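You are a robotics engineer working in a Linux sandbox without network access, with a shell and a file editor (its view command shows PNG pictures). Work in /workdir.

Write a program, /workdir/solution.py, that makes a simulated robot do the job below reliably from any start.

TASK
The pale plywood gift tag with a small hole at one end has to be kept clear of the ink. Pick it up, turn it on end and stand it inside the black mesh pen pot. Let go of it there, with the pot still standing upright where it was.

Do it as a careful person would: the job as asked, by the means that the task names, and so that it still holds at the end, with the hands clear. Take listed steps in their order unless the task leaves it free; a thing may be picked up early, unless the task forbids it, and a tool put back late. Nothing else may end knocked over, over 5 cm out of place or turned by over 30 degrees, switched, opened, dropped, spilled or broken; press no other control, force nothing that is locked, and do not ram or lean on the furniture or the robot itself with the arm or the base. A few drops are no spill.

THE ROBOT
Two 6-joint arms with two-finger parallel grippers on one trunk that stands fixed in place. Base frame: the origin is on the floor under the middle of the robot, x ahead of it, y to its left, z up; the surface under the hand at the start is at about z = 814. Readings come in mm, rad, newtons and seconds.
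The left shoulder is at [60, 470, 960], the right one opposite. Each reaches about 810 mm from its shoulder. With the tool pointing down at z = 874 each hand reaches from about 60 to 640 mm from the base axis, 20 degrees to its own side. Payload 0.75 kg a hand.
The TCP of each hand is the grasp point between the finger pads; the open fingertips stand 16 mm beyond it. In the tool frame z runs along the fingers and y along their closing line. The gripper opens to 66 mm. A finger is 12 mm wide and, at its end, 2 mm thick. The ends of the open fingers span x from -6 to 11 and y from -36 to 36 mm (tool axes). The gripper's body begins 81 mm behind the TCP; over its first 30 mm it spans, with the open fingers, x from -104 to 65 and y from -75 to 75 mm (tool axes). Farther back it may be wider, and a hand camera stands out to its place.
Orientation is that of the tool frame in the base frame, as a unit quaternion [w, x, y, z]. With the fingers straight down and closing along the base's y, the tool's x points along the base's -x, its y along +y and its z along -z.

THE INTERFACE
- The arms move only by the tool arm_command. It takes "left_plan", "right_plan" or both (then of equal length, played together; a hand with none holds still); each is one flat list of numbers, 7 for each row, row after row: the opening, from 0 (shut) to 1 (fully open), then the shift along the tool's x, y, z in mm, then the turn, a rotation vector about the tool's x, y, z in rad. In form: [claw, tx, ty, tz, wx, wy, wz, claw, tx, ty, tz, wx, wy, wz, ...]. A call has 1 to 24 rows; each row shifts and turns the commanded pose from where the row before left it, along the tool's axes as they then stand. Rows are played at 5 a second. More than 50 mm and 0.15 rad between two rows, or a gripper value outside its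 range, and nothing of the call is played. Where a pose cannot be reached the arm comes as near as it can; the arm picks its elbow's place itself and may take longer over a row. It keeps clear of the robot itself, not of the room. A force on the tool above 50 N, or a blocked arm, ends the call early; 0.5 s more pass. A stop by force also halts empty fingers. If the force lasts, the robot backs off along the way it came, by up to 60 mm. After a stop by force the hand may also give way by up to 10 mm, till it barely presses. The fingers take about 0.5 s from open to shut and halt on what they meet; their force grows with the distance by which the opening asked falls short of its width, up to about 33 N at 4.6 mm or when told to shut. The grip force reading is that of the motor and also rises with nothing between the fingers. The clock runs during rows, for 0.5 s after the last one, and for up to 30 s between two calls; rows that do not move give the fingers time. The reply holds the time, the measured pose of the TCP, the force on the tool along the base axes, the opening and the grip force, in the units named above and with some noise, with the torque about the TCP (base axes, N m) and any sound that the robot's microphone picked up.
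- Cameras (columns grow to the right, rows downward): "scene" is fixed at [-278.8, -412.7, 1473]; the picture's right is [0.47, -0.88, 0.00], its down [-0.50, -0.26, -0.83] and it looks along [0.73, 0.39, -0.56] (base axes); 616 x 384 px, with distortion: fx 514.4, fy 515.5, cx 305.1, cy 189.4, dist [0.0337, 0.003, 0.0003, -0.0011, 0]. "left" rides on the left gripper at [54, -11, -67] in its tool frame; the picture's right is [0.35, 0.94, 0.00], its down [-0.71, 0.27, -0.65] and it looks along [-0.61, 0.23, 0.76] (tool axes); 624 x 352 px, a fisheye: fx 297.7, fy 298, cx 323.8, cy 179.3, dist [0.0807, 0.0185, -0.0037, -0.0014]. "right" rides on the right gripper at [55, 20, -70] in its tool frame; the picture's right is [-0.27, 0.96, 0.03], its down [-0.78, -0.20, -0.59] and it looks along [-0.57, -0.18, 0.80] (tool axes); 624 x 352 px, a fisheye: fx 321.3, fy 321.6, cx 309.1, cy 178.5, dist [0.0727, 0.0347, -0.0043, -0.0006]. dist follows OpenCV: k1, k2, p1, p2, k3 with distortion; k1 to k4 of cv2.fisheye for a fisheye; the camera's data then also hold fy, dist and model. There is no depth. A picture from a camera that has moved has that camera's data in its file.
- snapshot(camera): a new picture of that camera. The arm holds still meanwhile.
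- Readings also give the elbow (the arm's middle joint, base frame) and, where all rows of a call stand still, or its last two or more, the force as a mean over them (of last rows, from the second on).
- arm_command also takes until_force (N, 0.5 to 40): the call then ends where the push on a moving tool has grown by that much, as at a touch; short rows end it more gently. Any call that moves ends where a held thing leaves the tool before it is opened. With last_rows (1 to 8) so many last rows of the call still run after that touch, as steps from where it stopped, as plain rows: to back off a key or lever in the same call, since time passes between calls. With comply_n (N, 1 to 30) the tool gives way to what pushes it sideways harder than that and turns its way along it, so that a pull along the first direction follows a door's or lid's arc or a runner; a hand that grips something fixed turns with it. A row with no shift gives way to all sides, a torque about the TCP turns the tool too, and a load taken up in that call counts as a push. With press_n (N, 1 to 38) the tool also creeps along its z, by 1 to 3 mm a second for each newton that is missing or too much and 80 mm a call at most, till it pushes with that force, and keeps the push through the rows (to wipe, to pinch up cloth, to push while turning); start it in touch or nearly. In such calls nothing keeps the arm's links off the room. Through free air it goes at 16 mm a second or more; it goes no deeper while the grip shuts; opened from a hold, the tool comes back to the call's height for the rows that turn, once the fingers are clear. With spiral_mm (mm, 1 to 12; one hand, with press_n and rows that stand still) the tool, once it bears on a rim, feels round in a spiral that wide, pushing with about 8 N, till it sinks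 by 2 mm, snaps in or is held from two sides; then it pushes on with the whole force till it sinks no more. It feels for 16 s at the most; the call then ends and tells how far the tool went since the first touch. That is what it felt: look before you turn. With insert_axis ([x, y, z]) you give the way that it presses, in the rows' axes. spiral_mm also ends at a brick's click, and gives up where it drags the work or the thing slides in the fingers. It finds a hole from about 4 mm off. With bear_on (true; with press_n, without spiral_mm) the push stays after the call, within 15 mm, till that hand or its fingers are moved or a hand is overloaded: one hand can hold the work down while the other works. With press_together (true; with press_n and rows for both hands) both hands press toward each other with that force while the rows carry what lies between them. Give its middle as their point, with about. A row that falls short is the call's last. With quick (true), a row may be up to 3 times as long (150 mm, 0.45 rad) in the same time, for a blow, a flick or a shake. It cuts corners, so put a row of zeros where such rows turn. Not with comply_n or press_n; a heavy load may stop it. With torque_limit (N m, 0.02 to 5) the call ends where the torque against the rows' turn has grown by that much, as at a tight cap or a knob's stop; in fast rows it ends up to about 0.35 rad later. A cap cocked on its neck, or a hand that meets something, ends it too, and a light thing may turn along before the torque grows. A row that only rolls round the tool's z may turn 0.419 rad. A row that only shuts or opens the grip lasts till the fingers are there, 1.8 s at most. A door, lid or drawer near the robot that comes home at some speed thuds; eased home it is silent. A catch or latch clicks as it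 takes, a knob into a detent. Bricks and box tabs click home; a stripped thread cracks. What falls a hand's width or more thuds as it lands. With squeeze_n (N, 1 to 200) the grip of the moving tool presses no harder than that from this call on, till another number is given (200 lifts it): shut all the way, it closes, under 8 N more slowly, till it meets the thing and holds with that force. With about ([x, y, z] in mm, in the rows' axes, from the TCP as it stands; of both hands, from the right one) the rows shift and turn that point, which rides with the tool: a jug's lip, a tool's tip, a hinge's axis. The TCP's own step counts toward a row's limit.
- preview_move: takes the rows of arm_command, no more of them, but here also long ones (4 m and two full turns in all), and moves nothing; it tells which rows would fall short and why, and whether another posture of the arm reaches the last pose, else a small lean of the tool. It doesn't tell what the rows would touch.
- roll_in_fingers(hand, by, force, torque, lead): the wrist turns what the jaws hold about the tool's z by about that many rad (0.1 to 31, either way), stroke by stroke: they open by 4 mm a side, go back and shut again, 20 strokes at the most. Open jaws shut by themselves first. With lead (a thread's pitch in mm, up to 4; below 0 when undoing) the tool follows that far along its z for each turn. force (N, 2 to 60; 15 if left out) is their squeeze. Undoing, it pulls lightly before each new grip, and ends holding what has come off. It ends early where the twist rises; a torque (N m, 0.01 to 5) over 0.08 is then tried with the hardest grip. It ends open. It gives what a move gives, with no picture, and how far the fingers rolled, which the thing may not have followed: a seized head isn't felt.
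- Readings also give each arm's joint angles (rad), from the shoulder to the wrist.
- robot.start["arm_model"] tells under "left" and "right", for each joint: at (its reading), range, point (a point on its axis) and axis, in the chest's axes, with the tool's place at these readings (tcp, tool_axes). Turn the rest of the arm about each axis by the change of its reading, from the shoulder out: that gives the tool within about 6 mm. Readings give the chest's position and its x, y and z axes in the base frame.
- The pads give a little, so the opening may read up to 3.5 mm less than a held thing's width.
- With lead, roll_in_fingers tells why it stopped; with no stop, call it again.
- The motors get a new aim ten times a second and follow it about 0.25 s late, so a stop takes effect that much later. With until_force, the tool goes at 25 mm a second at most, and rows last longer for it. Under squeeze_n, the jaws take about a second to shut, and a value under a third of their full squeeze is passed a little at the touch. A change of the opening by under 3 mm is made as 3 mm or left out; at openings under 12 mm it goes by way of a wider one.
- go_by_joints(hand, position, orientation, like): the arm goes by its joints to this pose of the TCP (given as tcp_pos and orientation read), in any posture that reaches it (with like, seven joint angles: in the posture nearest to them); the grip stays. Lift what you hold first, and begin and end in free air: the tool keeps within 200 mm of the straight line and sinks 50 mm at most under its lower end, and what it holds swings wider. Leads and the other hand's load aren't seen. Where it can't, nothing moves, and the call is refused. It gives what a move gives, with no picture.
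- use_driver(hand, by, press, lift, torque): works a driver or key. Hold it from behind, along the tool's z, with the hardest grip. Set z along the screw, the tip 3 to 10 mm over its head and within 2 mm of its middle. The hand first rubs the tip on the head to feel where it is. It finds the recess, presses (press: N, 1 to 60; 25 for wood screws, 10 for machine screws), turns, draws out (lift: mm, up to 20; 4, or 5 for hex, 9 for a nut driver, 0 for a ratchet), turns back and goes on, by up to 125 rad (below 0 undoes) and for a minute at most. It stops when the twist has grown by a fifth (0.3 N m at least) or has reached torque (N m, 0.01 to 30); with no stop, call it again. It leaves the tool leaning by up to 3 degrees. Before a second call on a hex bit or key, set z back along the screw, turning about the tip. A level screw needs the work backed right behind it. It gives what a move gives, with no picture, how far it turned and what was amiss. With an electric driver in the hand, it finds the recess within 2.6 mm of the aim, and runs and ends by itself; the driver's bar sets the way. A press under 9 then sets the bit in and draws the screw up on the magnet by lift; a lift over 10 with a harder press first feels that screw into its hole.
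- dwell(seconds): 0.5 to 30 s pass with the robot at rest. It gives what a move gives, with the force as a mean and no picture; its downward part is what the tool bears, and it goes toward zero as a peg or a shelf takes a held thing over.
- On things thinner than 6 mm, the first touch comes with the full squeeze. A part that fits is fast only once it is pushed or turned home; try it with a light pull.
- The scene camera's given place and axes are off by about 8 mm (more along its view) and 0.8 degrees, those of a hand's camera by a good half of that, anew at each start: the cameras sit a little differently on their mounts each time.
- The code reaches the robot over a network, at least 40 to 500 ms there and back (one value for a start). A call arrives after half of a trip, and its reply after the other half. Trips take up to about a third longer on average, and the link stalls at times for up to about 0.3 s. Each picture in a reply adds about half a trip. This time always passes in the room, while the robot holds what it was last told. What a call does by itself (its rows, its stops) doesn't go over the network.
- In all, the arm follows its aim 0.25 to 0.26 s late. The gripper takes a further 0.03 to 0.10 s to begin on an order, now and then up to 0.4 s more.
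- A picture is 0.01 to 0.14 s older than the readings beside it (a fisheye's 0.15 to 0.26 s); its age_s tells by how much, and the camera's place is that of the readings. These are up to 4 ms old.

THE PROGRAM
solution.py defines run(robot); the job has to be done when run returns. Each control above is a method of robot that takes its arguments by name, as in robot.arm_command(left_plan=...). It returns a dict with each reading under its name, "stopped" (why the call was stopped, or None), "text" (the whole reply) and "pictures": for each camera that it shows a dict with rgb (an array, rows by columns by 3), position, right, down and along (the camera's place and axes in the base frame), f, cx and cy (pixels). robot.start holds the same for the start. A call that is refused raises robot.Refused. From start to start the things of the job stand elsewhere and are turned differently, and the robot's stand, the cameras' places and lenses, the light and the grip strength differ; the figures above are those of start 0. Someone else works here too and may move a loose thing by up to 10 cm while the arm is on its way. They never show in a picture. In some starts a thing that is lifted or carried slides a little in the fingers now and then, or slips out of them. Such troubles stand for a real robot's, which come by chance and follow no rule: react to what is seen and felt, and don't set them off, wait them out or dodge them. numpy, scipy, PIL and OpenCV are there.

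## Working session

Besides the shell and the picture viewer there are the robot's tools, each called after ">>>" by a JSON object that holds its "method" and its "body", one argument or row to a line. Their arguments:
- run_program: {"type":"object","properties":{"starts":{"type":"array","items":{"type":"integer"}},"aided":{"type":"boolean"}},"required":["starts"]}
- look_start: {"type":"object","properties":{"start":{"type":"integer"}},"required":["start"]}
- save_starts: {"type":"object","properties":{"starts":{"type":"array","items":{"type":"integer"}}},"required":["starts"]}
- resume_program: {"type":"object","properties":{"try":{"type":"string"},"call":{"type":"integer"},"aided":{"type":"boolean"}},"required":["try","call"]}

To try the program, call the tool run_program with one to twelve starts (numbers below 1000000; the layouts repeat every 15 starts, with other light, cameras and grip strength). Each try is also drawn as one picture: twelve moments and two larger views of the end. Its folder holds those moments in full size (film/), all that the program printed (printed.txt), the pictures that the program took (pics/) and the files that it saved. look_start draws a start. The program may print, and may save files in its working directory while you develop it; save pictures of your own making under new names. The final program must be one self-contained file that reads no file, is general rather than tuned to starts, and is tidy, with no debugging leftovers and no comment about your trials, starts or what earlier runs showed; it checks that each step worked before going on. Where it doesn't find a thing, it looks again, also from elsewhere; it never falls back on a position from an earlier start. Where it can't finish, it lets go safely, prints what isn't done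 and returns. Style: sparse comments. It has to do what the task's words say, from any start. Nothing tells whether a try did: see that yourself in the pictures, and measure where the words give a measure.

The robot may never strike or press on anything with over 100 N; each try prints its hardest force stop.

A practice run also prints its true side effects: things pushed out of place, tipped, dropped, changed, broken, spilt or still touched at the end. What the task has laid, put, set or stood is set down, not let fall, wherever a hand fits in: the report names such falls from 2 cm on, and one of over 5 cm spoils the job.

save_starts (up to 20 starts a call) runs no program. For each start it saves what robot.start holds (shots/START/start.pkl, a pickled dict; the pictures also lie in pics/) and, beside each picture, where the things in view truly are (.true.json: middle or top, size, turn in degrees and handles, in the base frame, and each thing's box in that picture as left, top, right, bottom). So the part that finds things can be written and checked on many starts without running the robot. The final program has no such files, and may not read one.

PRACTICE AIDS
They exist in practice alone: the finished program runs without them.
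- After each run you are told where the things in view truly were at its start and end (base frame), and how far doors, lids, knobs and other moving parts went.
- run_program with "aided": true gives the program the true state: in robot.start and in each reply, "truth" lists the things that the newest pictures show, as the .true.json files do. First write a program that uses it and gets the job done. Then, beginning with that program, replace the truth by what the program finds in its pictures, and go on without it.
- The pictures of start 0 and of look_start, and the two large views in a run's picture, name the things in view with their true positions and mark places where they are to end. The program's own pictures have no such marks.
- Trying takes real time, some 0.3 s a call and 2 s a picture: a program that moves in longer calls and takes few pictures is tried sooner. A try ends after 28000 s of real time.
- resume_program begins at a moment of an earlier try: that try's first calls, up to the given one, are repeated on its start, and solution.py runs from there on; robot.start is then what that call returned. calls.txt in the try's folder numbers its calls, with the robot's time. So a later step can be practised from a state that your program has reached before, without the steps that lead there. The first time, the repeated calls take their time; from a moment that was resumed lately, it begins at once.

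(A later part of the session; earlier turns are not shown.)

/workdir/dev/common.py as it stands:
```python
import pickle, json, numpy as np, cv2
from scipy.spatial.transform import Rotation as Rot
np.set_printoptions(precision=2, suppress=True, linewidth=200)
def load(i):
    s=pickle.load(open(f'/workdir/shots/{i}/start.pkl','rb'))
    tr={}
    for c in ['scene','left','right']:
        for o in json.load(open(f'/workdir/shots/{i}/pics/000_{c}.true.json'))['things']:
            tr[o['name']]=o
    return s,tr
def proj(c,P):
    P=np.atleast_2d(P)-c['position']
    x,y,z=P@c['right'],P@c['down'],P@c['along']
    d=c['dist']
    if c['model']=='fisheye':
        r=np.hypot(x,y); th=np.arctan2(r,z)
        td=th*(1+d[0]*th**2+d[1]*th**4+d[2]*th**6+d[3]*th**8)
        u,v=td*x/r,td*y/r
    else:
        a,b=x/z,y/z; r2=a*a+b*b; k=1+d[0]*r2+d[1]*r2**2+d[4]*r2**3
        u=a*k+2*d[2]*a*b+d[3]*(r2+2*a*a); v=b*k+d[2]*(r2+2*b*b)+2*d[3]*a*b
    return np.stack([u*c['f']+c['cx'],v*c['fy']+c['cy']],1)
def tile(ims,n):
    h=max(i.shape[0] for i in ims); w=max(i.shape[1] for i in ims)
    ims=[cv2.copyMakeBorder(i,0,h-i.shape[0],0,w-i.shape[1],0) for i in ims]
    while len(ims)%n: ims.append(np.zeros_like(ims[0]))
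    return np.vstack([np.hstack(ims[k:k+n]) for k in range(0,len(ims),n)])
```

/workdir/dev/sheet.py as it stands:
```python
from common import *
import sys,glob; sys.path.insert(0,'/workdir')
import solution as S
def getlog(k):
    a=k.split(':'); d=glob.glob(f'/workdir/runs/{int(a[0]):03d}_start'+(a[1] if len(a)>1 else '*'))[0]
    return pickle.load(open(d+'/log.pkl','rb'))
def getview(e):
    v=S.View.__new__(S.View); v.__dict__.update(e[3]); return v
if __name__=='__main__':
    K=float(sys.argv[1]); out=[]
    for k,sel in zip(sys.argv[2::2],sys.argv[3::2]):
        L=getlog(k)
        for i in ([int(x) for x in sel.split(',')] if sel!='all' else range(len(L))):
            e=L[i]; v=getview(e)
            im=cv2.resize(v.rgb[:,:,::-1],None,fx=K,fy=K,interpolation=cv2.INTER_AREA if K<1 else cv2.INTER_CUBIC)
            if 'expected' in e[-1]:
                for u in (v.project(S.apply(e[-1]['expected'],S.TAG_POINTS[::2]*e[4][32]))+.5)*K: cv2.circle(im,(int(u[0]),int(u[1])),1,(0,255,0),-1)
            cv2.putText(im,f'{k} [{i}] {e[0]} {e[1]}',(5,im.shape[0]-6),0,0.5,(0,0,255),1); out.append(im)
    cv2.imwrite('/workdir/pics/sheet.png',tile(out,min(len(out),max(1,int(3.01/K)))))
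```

```bash
cd /workdir; grep -v '^$' runs/009_start5/printed.txt | cut -c1-220 | tail -75; cd dev; export OMP_NUM_THREADS=1; python3 sheet.py 0.75 9 7,8,9,10,11,12,13,14,15,16,17,18,19,20,21,22
```

```text
[0] c0 spot tag scene [433.4  39.  733.2] sc 0.959 err [ 5.4 -2.   5.2] tilt 0 yaw 156.0
[0] c0 spot pot scene [ 436.3 -187.4  814.6] sc 0.975 err [  1.8 -10.8  -3.4] tilt 0 yaw -48.0
   travel c1 t5.8 left survey miss [-1.1  0.1 -0.1  1.2  0.2 -0.4] gap 65.9 held [ 10. -10.   3. -12.  -3.   3.]
   travel c2 t8.6 right survey miss [-0.2  0.1  0.2  0.6  0.  -0. ] gap 65.9 held [  1. -10.  -4.  -6.   1.  -1.]
   travel c3 t11.8 left survey/look_at miss [ 0.7 -0.  -0.1 -0.6  0.1 -0.3] gap 65.9 held [ 6.  9.  4. -6. -4.  6.]
[1] c4 spot tag left [430.9  41.  726.1] sc 0.966 err [ 2.9  0.  -1.9] tilt 0 yaw 156.0
[1] c4 spot pot left [ 438.5 -180.2  816.3] sc 0.968 err [ 4.5 -3.9 -1.4] tilt 0 yaw -48.0
   travel c5 t16.0 right survey/look_at miss [ 0.4  0.  -0.1 -1.2 -0.1  0.4] gap 65.9 held [-1.  9.  1.  7. -1. -6.]
[2] c6 spot tag right [431.   42.3 727.4] sc 0.964 err [ 3.   1.3 -0.6] tilt 0 yaw 156.0
[2] c6 spot pot right [ 437.9 -177.7  817. ] sc 0.965 err [ 3.5 -0.5 -0.6] tilt 0 yaw -48.0
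   travel c7 t20.0 left survey/look_at miss [ 0.4  0.1  0.8 -0.3 -0.4  0.4] gap 65.9 held [-1.  8. -9. -3.  3.  2.]
[3] c8 spot pot left [ 438.3 -176.3  817.9] sc 0.963 err [ 4.5 -0.   0.4] tilt 0 yaw -48.0
[3] c8 spot tag left none
   travel c9 t23.2 right survey/look_at miss [ 0.  -0.4 -0.1  0.8  0.1 -0.5] gap 65.9 held [-4. -6.  2. -1. -1. -1.]
[4] c10 spot pot right [ 437.1 -173.6  817.6] sc 0.958 err [3.3 3.8 0.4] tilt 0 yaw -48.0
[4] c10 spot tag right none
PLAN left lean 6 along 0 room 42 end -1 xup -1.0 at [ 15. -61. 155.] pinch 20 offs [ 0.1  0.  -0.  -2.   0.6  2.   0.2  0.1 -0.2  0.1 -1.6 -0.1]
   travel c11 t27.0 right pick miss [-0.7  0.4  0.6  0.3 -0.1 -0.3] gap 65.9 held [ 3.  9. -8. -6.  2.  5.]
   travel c12 t31.6 left pick miss [-0.   0.6 -0.8 -0.1  0.3 -0. ] gap 65.9 held [ 3.  2.  3. -5. -2.  5.]
   move c13 left pick miss [-0.1 -0.4 -1.3  0.2  0.1 -0.1] F [ 16.5 -19.1  -6.1] gap 65.9 held [  2. -20.   7.  -4.  -5.   5.]
[5] c14 spot tag left [428.9  45.3 730.5] sc 0.956 err [0.9 4.3 2.5] tilt 0 yaw 156.0 tips [ 13.6 -31.2  65.5] [13.7 34.7 65. ]
   move c15 left pick miss [-1.2  1.9  0.5 -0.2  0.1  0.2] F [-13.2  13.4   4.5] gap 65.9 held [ 0.  7. -7. -5. -0.  3.]
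   move c16 left pick miss [ 1.  -0.7  1.1 -0.4 -0.1  0.2] F [-13.7  16.1   3.5] gap 65.9 held [ 3.  9. -7. -7.  5.  3.]
[6] c17 spot tag left [429.1  45.  730.1] sc 0.956 err [1.1 4.  2.1] tilt 0 yaw 156.0 tips [  4.1 -32.8  27.7] [ 4.  33.1 28.1]
   move c18 left pick miss [-0.2 -0.5 -1.1  0.2  0.1  0. ] F [-13.2  14.4   5.2] gap 65.9 held [-1.  5. -2. -7. -4.  4.]
[7] c19 spot tag left [428.8  45.4 730.2] sc 0.956 err [0.8 4.4 2.2] tilt 0 yaw 156.0 tips [ -0.4 -32.2   5.7] [-0.5 33.7  5.7]
   move c20 left pick miss [-1.7  2.2 -3.5  0.6  0.2 -0. ] F [ 2.9 -3.4  4.8] gap 65.9 held [-1.  3.  8. -4. -5.  1.]
   move c21 left pick miss [ 2.4 -1.4  4.6 -0.6 -0.5  0.1] F [ 3.7 -4.7 -8.2] gap 65.9 held [ -0. -20.  -3.  -3.  -1.   1.]
   move c22 left pick miss [-0.8 -1.9  4.6 -0.1 -0.  -0.1] F [-10.1  11.4   4.2] gap 65.9 held [ 1.  7. -1. -3.  3.  1.]
   move c23 left pick miss [-4.4  2.4 -3.3  0.7  0.6 -0.1] F [-0.2 -1.7  5.4] gap 65.9 held [-2.  6.  5. -3. -5.  1.]
   move c24 left pick miss [ 0.8  0.5 -1.   0.1  0.1 -0.1] F [-14.3  14.7   5.5] gap 65.9 held [-1.  4.  2. -4. -5.  4.]
   move c25 left pick miss [ 2.  -0.7  1.9 -0.3 -0.2  0.3] F [ 15.2 -17.9  -8.8] gap 65.9 held [  2. -21.   7.  -4.  -5.   4.]
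   move c26 left pick miss [ 0.4 -0.7  5.5 -0.3 -0.2  0.5] F [-1.3  3.6 11.4] gap 65.9 held [ 2. 12.  4. -4. -5. -1.]
[8] c27 spot tag left [428.7  45.2 730.5] sc 0.956 err [0.7 4.2 2.5] tilt 0 yaw 156.0 tips [ -0.5 -32.6  -3.1] [-1.  33.3 -2.8]
grip c28 left to 0.0: 56.0 force 22.0
[9] c29 spot tag left [429.   44.4 730. ] sc 0.956 err [1.  4.4 2. ] tilt 0 yaw 156.0 tips [ -0.7 -27.9  -3.1] [-1.1 28.1 -3. ]
   move c30 left pick miss [-0.6  1.9 -1.8  0.4  0.1  0.5] F [ 0.   0.3 -8.5] gap 56.0 held [  1. -22.  -1.  -0.   1.  -2.]
[10] c31 held left d [-0.7  0.4 -0.3  0.1  0.3 -0.3] err [0.4 4.4 2.2] tilt 0 yaw 156.0
   travel c32 t62.3 left hand_over miss [-0.  -0.4  0.2 -0.3  0.   0.2] gap 56.0 held [ 2.  8.  2.  3. -5. -4.]
[11] c33 held left none experr [1.9 4.  2.1] tilt 90 yaw 96.0
   travel c34 t66.8 right hand_over miss [ 0.6  1.  -1.6 -0.7  1.2  0.6] gap 65.9 held [ -0.  -2.   8.   1. -12.  -2.]
   move c36 right hand_over miss [-0.   0.5 -4.3 -0.2  0.1 -0.1] F [19.6 24.1  3.8] gap 65.9 held [ -4. -24.  11.   5.  -9.  -6.]
   move c37 right hand_over miss [ 0.4 -0.1  3.4  0.5 -0.1  0.2] F [18.2 22.2  3.3] gap 65.9 held [ -2. -20.   4.   1.  -3.  -3.]
   move c38 right hand_over miss [ 0.7 -0.6  2.1 -0.1 -0.7  0.2] F [ -8.1 -10.   -1.7] gap 65.9 held [-0.  3.  2.  4. -1.  1.]
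   move c40 right hand_over miss [-1.1  0.7  0.4  0.4  0.1 -0.3] F [2.4 3.1 6.1] gap 65.9 held [-3.  5.  4.  5. -3. -3.]
   move c41 right hand_over miss [-0.  -1.2 -3.4 -0.2  0.3  0.2] F [-12.  -13.2  -1.7] gap 65.9 held [-2.  3. -1.  1.  0. -2.]
   move c42 right hand_over miss [ 1.1 -1.3 -0.4 -0.2  0.2 -0.3] F [ 4.6  4.3 -5.2] gap 65.9 held [  1. -21.   2.   1.  -4.  -1.]
   move c43 right hand_over miss [ 0.4 -0.2 -1.   0.   0.  -0.1] F [ 4.   3.7 -5.5] gap 65.9 held [  2. -21.   6.   1.  -5.  -3.]
[15] c45 held left none experr [1.9 4.  2.1] tilt 90 yaw 98.0
grip c47 right to 0.0: 2.9 force 22.2
[17] c48 held left none experr [1.9 4.  3.1] tilt 92 yaw -35.0
grip c49 left to 66.0: 65.9 force 0.0
   move c50 left hand_over miss [ 0.9 -0.8  3.2 -0.6 -0.   0.1] F [  7.4 -10.  -12.5] gap 65.9 held [  2. -15.   4.   2.  -4.  -0.]
[18] c51 held left none experr [2.9 4.  3.1] tilt 91 yaw -28.0
   travel c54 t96.1 left insert miss [-1.  -1.   1.1  1.3 -0.4 -1. ] gap 65.9 held [  9.  -5. -12. -14.   5.   9.]
   move c55 right insert miss [-0.5 -0.5 -3.8 -0.2  0.1  0.2] F [-1.  -2.5 -9.2] gap 2.9 held [  2. -22.  -3.   3.   0.  -0.]
   move c56 right insert miss [-2.7  1.3  4.7  0.4 -0.2 -0.2] F [14.7 11.6 -2.4] gap 2.9 held [ -4. -14.   2.   3.   1.  -5.]
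   move c57 right insert miss [ 1.8 -0.3 -2.1 -0.   0.3  0. ] F [-15.2  -8.4  -2.3] gap 2.9 held [-2.  6. -4. -2. -0. -2.]
   move c58 right insert miss [ 1.3  1.   0.6  0.1 -0.3  0.1] F [16.1 10.1 -0.1] gap 2.9 held [  1. -15.   5.  -1.  -5.   1.]
   move c59 right insert miss [-1.7  1.4 -0.6  0.3  0.2 -0.3] F [16.6  9.6 -2.5] gap 2.9 held [ -1. -14.   2.   2.   2.  -2.]
   move c60 right insert miss [ 0.5 -0.1  0.2 -0.  -0.1 -0. ] F [-14.6  -8.9  -2.6] gap 2.9 held [-4.  7. -6. -0.  3. -5.]
   travel c62 t113.3 left insert/look_at miss [ 1.1  1.8 -1.1 -1.4  0.2  0.6] gap 65.9 held [ 1.  2. -1.  0. -2.  3.]
[20] c63 spot pot left [ 434.6 -171.6  818.8] sc 0.957 err [0.6 5.3 1.7] tilt 0 yaw -48.0
[20] c63 held left none experr [4.3 4.8 2.7] tilt 90 yaw -43.0
```

View /workdir/pics/sheet.png

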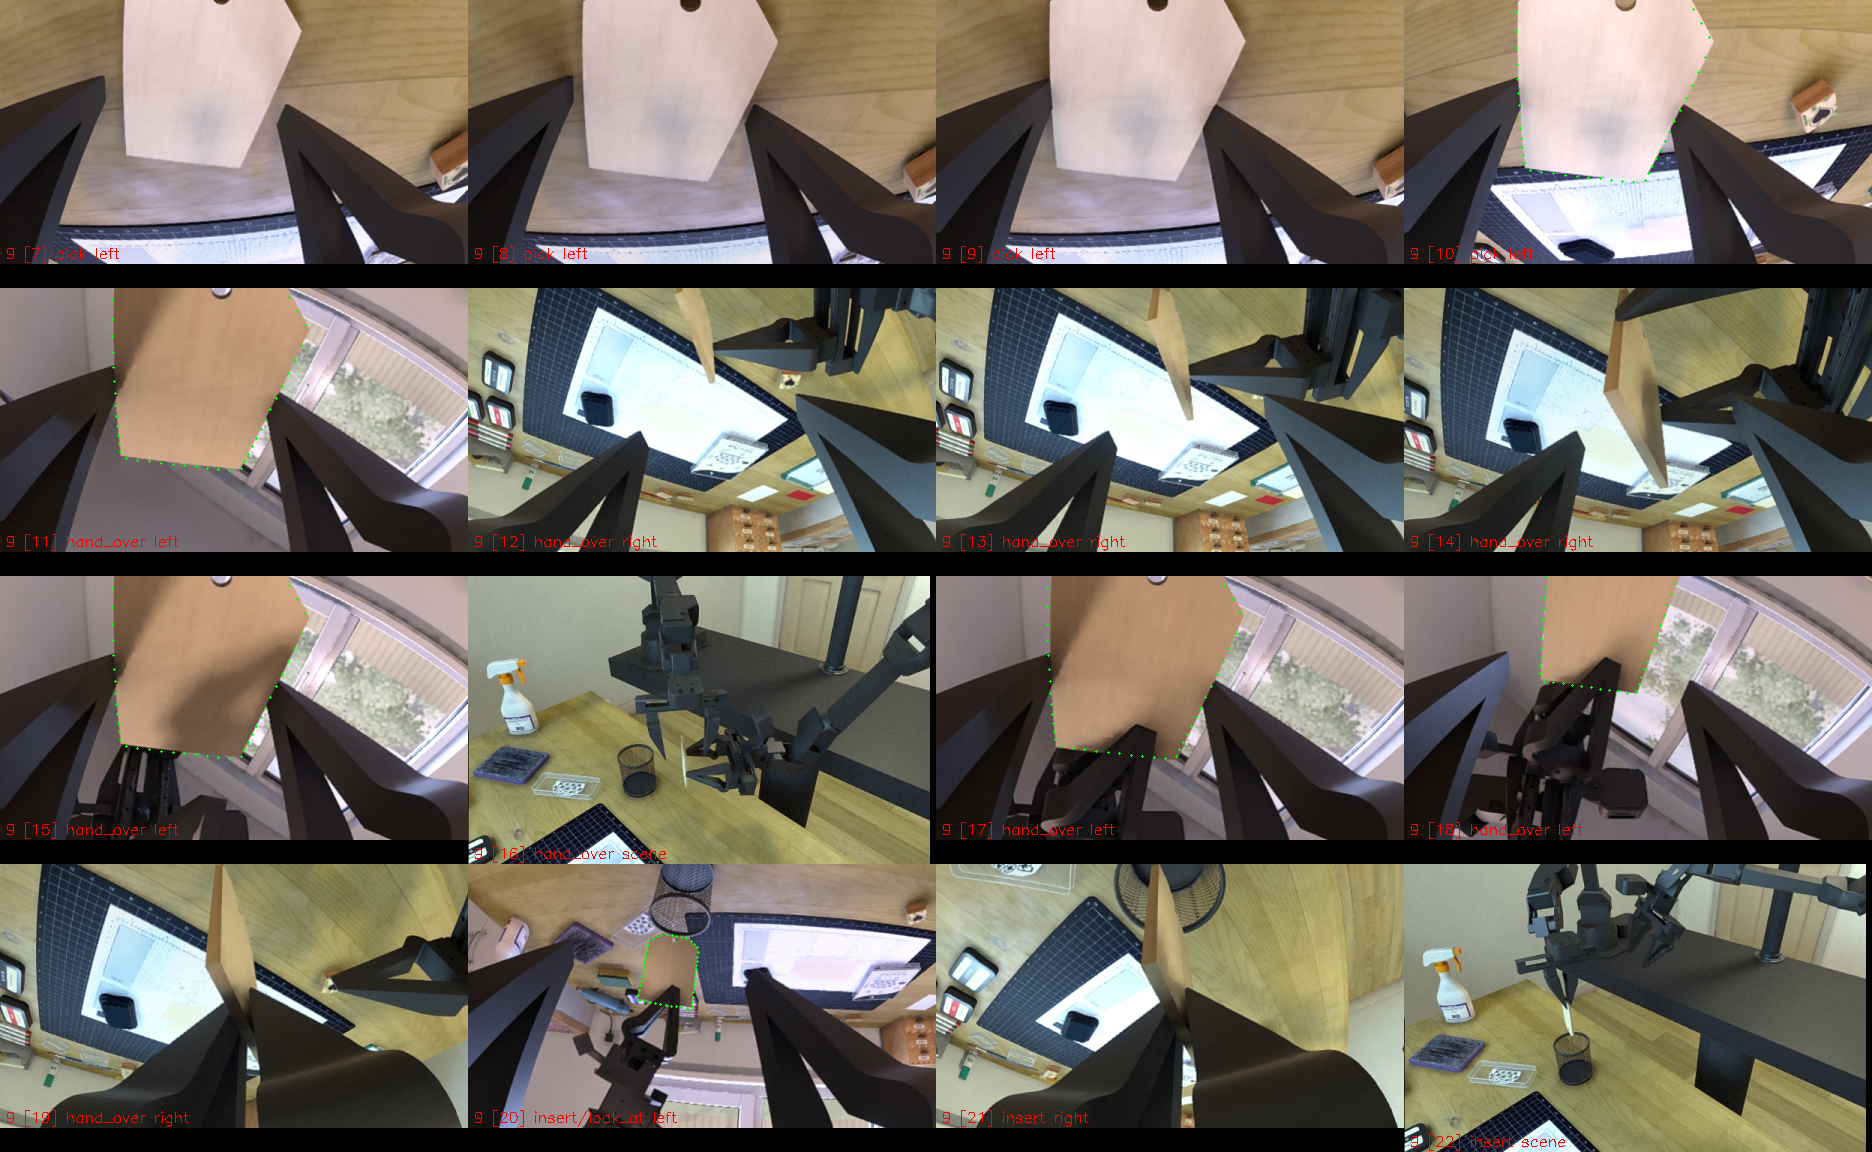

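```bash
cd /workdir/dev; export OMP_NUM_THREADS=1; python3 - <<'E'
from common import *
for l in range(15):
    o=[]
    for i in range(l,100,15):
        s,t=load(i)
        g=[v for k,v in t.items() if 'gift' in k]; p=[v for k,v in t.items() if 'pen pot' in k]
        if g and p: o.append((g[0]['size'][1],g[0]['centre'],p[0]['centre'][:2]))
    print(l,[a[0] for a in o],o[0][1:],o[-1][1:])
E
cat t_plan.py; timeout 500 python3 t_plan.py | cut -c1-200
```

```text
0 [64.0, 64.0, 64.0, 64.0, 64.0, 64.0, 64.0] ([395.0, -38.0, 817.0], [272.0, -187.0]) ([395.0, -38.0, 817.0], [272.0, -187.0])
1 [62.0, 62.0, 62.0, 62.0, 62.0, 62.0, 62.0] ([400.0, 29.0, 787.0], [471.0, -103.0]) ([400.0, 29.0, 787.0], [471.0, -103.0])
2 [63.0, 63.0, 63.0, 63.0, 63.0, 63.0, 63.0] ([434.0, 93.0, 797.0], [501.0, -51.0]) ([434.0, 93.0, 797.0], [501.0, -51.0])
3 [55.0, 55.0, 55.0, 55.0, 55.0, 55.0, 55.0] ([330.0, 117.0, 710.0], [386.0, -14.0]) ([330.0, 117.0, 710.0], [386.0, -14.0])
4 [56.0, 56.0, 56.0, 56.0, 56.0, 56.0, 56.0] ([323.0, 75.0, 714.0], [345.0, -32.0]) ([323.0, 75.0, 714.0], [345.0, -32.0])
5 [57.0, 57.0, 57.0, 57.0, 57.0, 57.0, 57.0] ([428.0, 41.0, 726.0], [434.0, -177.0]) ([428.0, 41.0, 726.0], [434.0, -177.0])
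6 [57.0, 57.0, 57.0, 57.0, 57.0, 57.0, 57.0] ([433.0, -16.0, 719.0], [348.0, -126.0]) ([433.0, -16.0, 719.0], [348.0, -126.0])
7 [57.0, 57.0, 57.0, 57.0, 57.0, 57.0, 57.0] ([382.0, 143.0, 733.0], [323.0, -37.0]) ([382.0, 143.0, 733.0], [323.0, -37.0])
8 [57.0, 57.0, 57.0, 57.0, 57.0, 57.0, 57.0] ([456.0, 142.0, 727.0], [419.0, -1.0]) ([456.0, 142.0, 727.0], [419.0, -1.0])
9 [63.0, 63.0, 63.0, 63.0, 63.0, 63.0, 63.0] ([503.0, 22.0, 805.0], [392.0, -103.0]) ([503.0, 22.0, 805.0], [392.0, -103.0])
10 [58.0, 58.0, 58.0, 58.0, 58.0, 58.0] ([350.0, -20.0, 734.0], [298.0, -135.0]) ([350.0, -20.0, 734.0], [298.0, -135.0])
11 [63.0, 63.0, 63.0, 63.0, 63.0, 63.0] ([351.0, 117.0, 801.0], [337.0, -19.0]) ([351.0, 117.0, 801.0], [337.0, -19.0])
12 [62.0, 62.0, 62.0, 62.0, 62.0, 62.0] ([331.0, 185.0, 786.0], [351.0, -38.0]) ([331.0, 185.0, 786.0], [351.0, -38.0])
13 [56.0, 56.0, 56.0, 56.0, 56.0, 56.0] ([437.0, 23.0, 711.0], [358.0, -213.0]) ([437.0, 23.0, 711.0], [358.0, -213.0])
14 [58.0, 58.0, 58.0, 58.0, 58.0, 58.0] ([285.0, 94.0, 738.0], [340.0, -126.0]) ([285.0, 94.0, 738.0], [340.0, -126.0])
from common import *
import sys,time; sys.path.insert(0,'/workdir')
from solution import *
def setup(i):
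    s,tr=load(i); t=tr['plywood gift tag']; p=tr['pen pot']; sc=(t['size'][0]+t['size'][1]+p['size'][0]+p['size'][2])/328
    arms={h:Arm(h,s) for h in ('left','right')}; B=Belief(arms,View(s['pictures']['scene']).pose)
    for h,a in arms.items(): a.mount=inverse(a.pose)@View(s['pictures'][h]).pose
    B.x[24:35]=*t['centre'][:2],0,np.radians(t['yaw']),*p['centre'][:2],0,0,sc,sc,p['foot_top_z'][0]; B.known={'tag','pot'}
    return B
def desc(P,pl):
    B=P.belief; H=pl.giver.chain(pl.giver_joints)[0]; held=H@inverse(pl.grasp)@pl.upright
    return f"{pl.giver.name} lean {np.degrees(np.arcsin(-pl.grasp[2,0])):.0f} along {apply(pl.grasp,TIP)[0]:.0f} room {P.room(B.pose('tag')@pl.grasp):.0f} q {pl.grasp_joints[2:]} -> {pl.giver_joints[1:]} xup {H[2,0]:.1f} at {(held[:3,3]-B.pose('tag')[:3,3]).round()} pinch {np.degrees(np.arcsin(pl.pinch[0,2])):.0f} apart {hands_apart(H,held@pl.pinch):.0f}"
if __name__=='__main__':
  for i in range(15):
    B=setup(i); P=Planner(B); t0=time.time(); pl=P.plan()
    if i==0:
        for a in B.arms.values():
            q=np.array([.9,.5,1.2,.6,-.8,1.1]); print(a.postures(a.chain(q)[0]))
    print(i,round(time.time()-t0,1),round(getattr(P,'cost',0),1),pl and desc(P,pl))
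PLAN right lean 12 along 0 room 35 end -1 xup -1.0 at [ 15.  60. 155.] pinch 50 offs [0. 0. 0. 0. 0. 0. 0. 0. 0. 0. 0. 0.]
[array([ 0.9,  0.5,  1.2, -2.5,  0.8, -2. ]), array([ 0.9,  0.5,  1.2,  0.6, -0.8,  1.1])]
[array([ 0.9,  0.5,  1.2, -2.5,  0.8, -2. ]), array([ 0.9,  0.5,  1.2,  0.6, -0.8,  1.1])]
0 1.7 7.2 right lean 12 along 0 room 35 q [ 1.3 -0.1  1.   0.6] -> [ 0.7  1.7 -0.9 -1.3  0.6] xup -1.0 at [ 15.  60. 155.] pinch 50 apart 32
PLAN left lean 6 along 0 room 27 end 1 xup -1.0 at [ 15.  -1. 125.] pinch 30 offs [0. 0. 0. 0. 0. 0. 0. 0. 0. 0. 0. 0.]
1 0.6 3.1 left lean 6 along 0 room 27 q [ 1.1 -0.1  1.1  0.6] -> [ 0.6  2.1 -0.  -1.2  0. ] xup -1.0 at [ 15.  -1. 125.] pinch 30 apart 34
PLAN left lean 6 along 0 room 39 end -1 xup -1.0 at [-40. -60. 155.] pinch 30 offs [0. 0. 0. 0. 0. 0. 0. 0. 0. 0. 0. 0.]
2 0.5 4.4 left lean 6 along 0 room 39 q [ 1.2  0.1  1.2 -1.9] -> [ 0.5  2.1  0.6 -1.2 -0.3] xup -1.0 at [-40. -60. 155.] pinch 30 apart 34
PLAN left lean 12 along 0 room 26 end -1 xup -1.0 at [ 16. -61. 155.] pinch 30 offs [0. 0. 0. 0. 0. 0. 0. 0. 0. 0. 0. 0.]
3 1.7 6.2 left lean 12 along 0 room 26 q [ 1.8 -0.3  0.6  1.3] -> [ 0.8  2.1 -0.7 -1.6  0.1] xup -1.0 at [ 16. -61. 155.] pinch 30 apart 44
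PLAN left lean 18 along -18 room 24 end 1 xup -1.0 at [ 16. -61. 190.] pinch 20 offs [0. 0. 0. 0. 0. 0. 0. 0. 0. 0. 0. 0.]
4 0.8 10.4 left lean 18 along -18 room 24 q [ 1.8 -0.5  0.5  1.2] -> [ 0.9  2.  -0.6 -1.6  0.2] xup -1.0 at [ 16. -61. 190.] pinch 20 apart 60
PLAN left lean 6 along 0 room 42 end -1 xup -1.0 at [ 15. -61. 155.] pinch 20 offs [0. 0. 0. 0. 0. 0. 0. 0. 0. 0. 0. 0.]
5 0.4 2.8 left lean 6 along 0 room 42 q [ 1.1 -0.1  1.   0.5] -> [ 0.8  1.8  0.3 -1.2 -0.2] xup -1.0 at [ 15. -61. 155.] pinch 20 apart 34
PLAN left lean 18 along 0 room 27 end -1 xup -1.0 at [ 16. -61. 189.] pinch 10 offs [0. 0. 0. 0. 0. 0. 0. 0. 0. 0. 0. 0.]
6 0.6 4.2 left lean 18 along 0 room 27 q [ 0.9  0.3  0.9 -0.9] -> [ 1.   1.5 -0.2 -1.2  0.1] xup -1.0 at [ 16. -61. 189.] pinch 10 apart 53
PLAN left lean 6 along 0 room 42 end -1 xup -1.0 at [  16. -131.  155.] pinch 20 offs [0. 0. 0. 0. 0. 0. 0. 0. 0. 0. 0. 0.]
7 0.6 4.3 left lean 6 along 0 room 42 q [ 1.7 -0.   0.7  0.1] -> [ 0.7  2.   0.  -1.3 -0. ] xup -1.0 at [  16. -131.  155.] pinch 20 apart 34
PLAN left lean 6 along 0 room 31 end 1 xup -1.0 at [ 16. -61. 125.] pinch 40 offs [0. 0. 0. 0. 0. 0. 0. 0. 0. 0. 0. 0.]
8 0.4 6.4 left lean 6 along 0 room 31 q [ 1.4  0.   0.8 -0.2] -> [ 0.8  2.   0.2 -1.4 -0.1] xup -1.0 at [ 16. -61. 125.] pinch 40 apart 32
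PLAN left lean 18 along -18 room 27 end 1 xup -1.0 at [ 15. -60. 189.] pinch 50 offs [0. 0. 0. 0. 0. 0. 0. 0. 0. 0. 0. 0.]
9 0.8 9.1 left lean 18 along -18 room 27 q [ 0.8  0.3  1.2 -1. ] -> [ 0.8  1.4 -0.4 -1.1  0.3] xup -1.0 at [ 15. -60. 189.] pinch 50 apart 49
PLAN left lean 12 along 0 room 29 end 1 xup -1.0 at [ 16.  -1. 155.] pinch 10 offs [0. 0. 0. 0. 0. 0. 0. 0. 0. 0. 0. 0.]
10 0.6 2.5 left lean 12 along 0 room 29 q [ 0.9  0.2  1.2 -1.7] -> [ 0.8  1.9 -0.3 -1.4  0.1] xup -1.0 at [ 16.  -1. 155.] pinch 10 apart 46
PLAN left lean -0 along 0 room 23 end -1 xup -1.0 at [ 15.  -0. 126.] pinch 40 offs [0. 0. 0. 0. 0. 0. 0. 0. 0. 0. 0. 0.]
11 0.7 6.2 left lean -0 along 0 room 23 q [1.6 0.  1.  2.7] -> [ 0.4  2.4  0.7 -1.3 -0.2] xup -1.0 at [ 15.  -0. 126.] pinch 40 apart 23
PLAN left lean 6 along 0 room 42 end 1 xup -1.0 at [  15. -130.  155.] pinch 30 offs [0. 0. 0. 0. 0. 0. 0. 0. 0. 0. 0. 0.]
12 0.8 5.2 left lean 6 along 0 room 42 q [ 1.9  0.1  0.9 -2. ] -> [ 0.5  2.2  0.8 -1.3 -0.3] xup -1.0 at [  15. -130.  155.] pinch 30 apart 34
PLAN left lean 18 along 0 room 27 end 1 xup -1.0 at [  15. -131.  189.] pinch 10 offs [0. 0. 0. 0. 0. 0. 0. 0. 0. 0. 0. 0.]
13 0.8 4.4 left lean 18 along 0 room 27 q [ 1.   0.3  1.  -1.3] -> [ 1.   1.3  0.2 -1.1 -0.2] xup -1.0 at [  15. -131.  189.] pinch 10 apart 52
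PLAN left lean 6 along 0 room 29 end 1 xup -1.0 at [ 71. -61. 155.] pinch 20 offs [0. 0. 0. 0. 0. 0. 0. 0. 0. 0. 0. 0.]
14 1.4 4.3 left lean 6 along 0 room 29 q [ 1.8 -0.1  0.7  1.2] -> [ 0.6  2.2 -0.3 -1.4  0.1] xup -1.0 at [ 71. -61. 155.] pinch 20 apart 34
```

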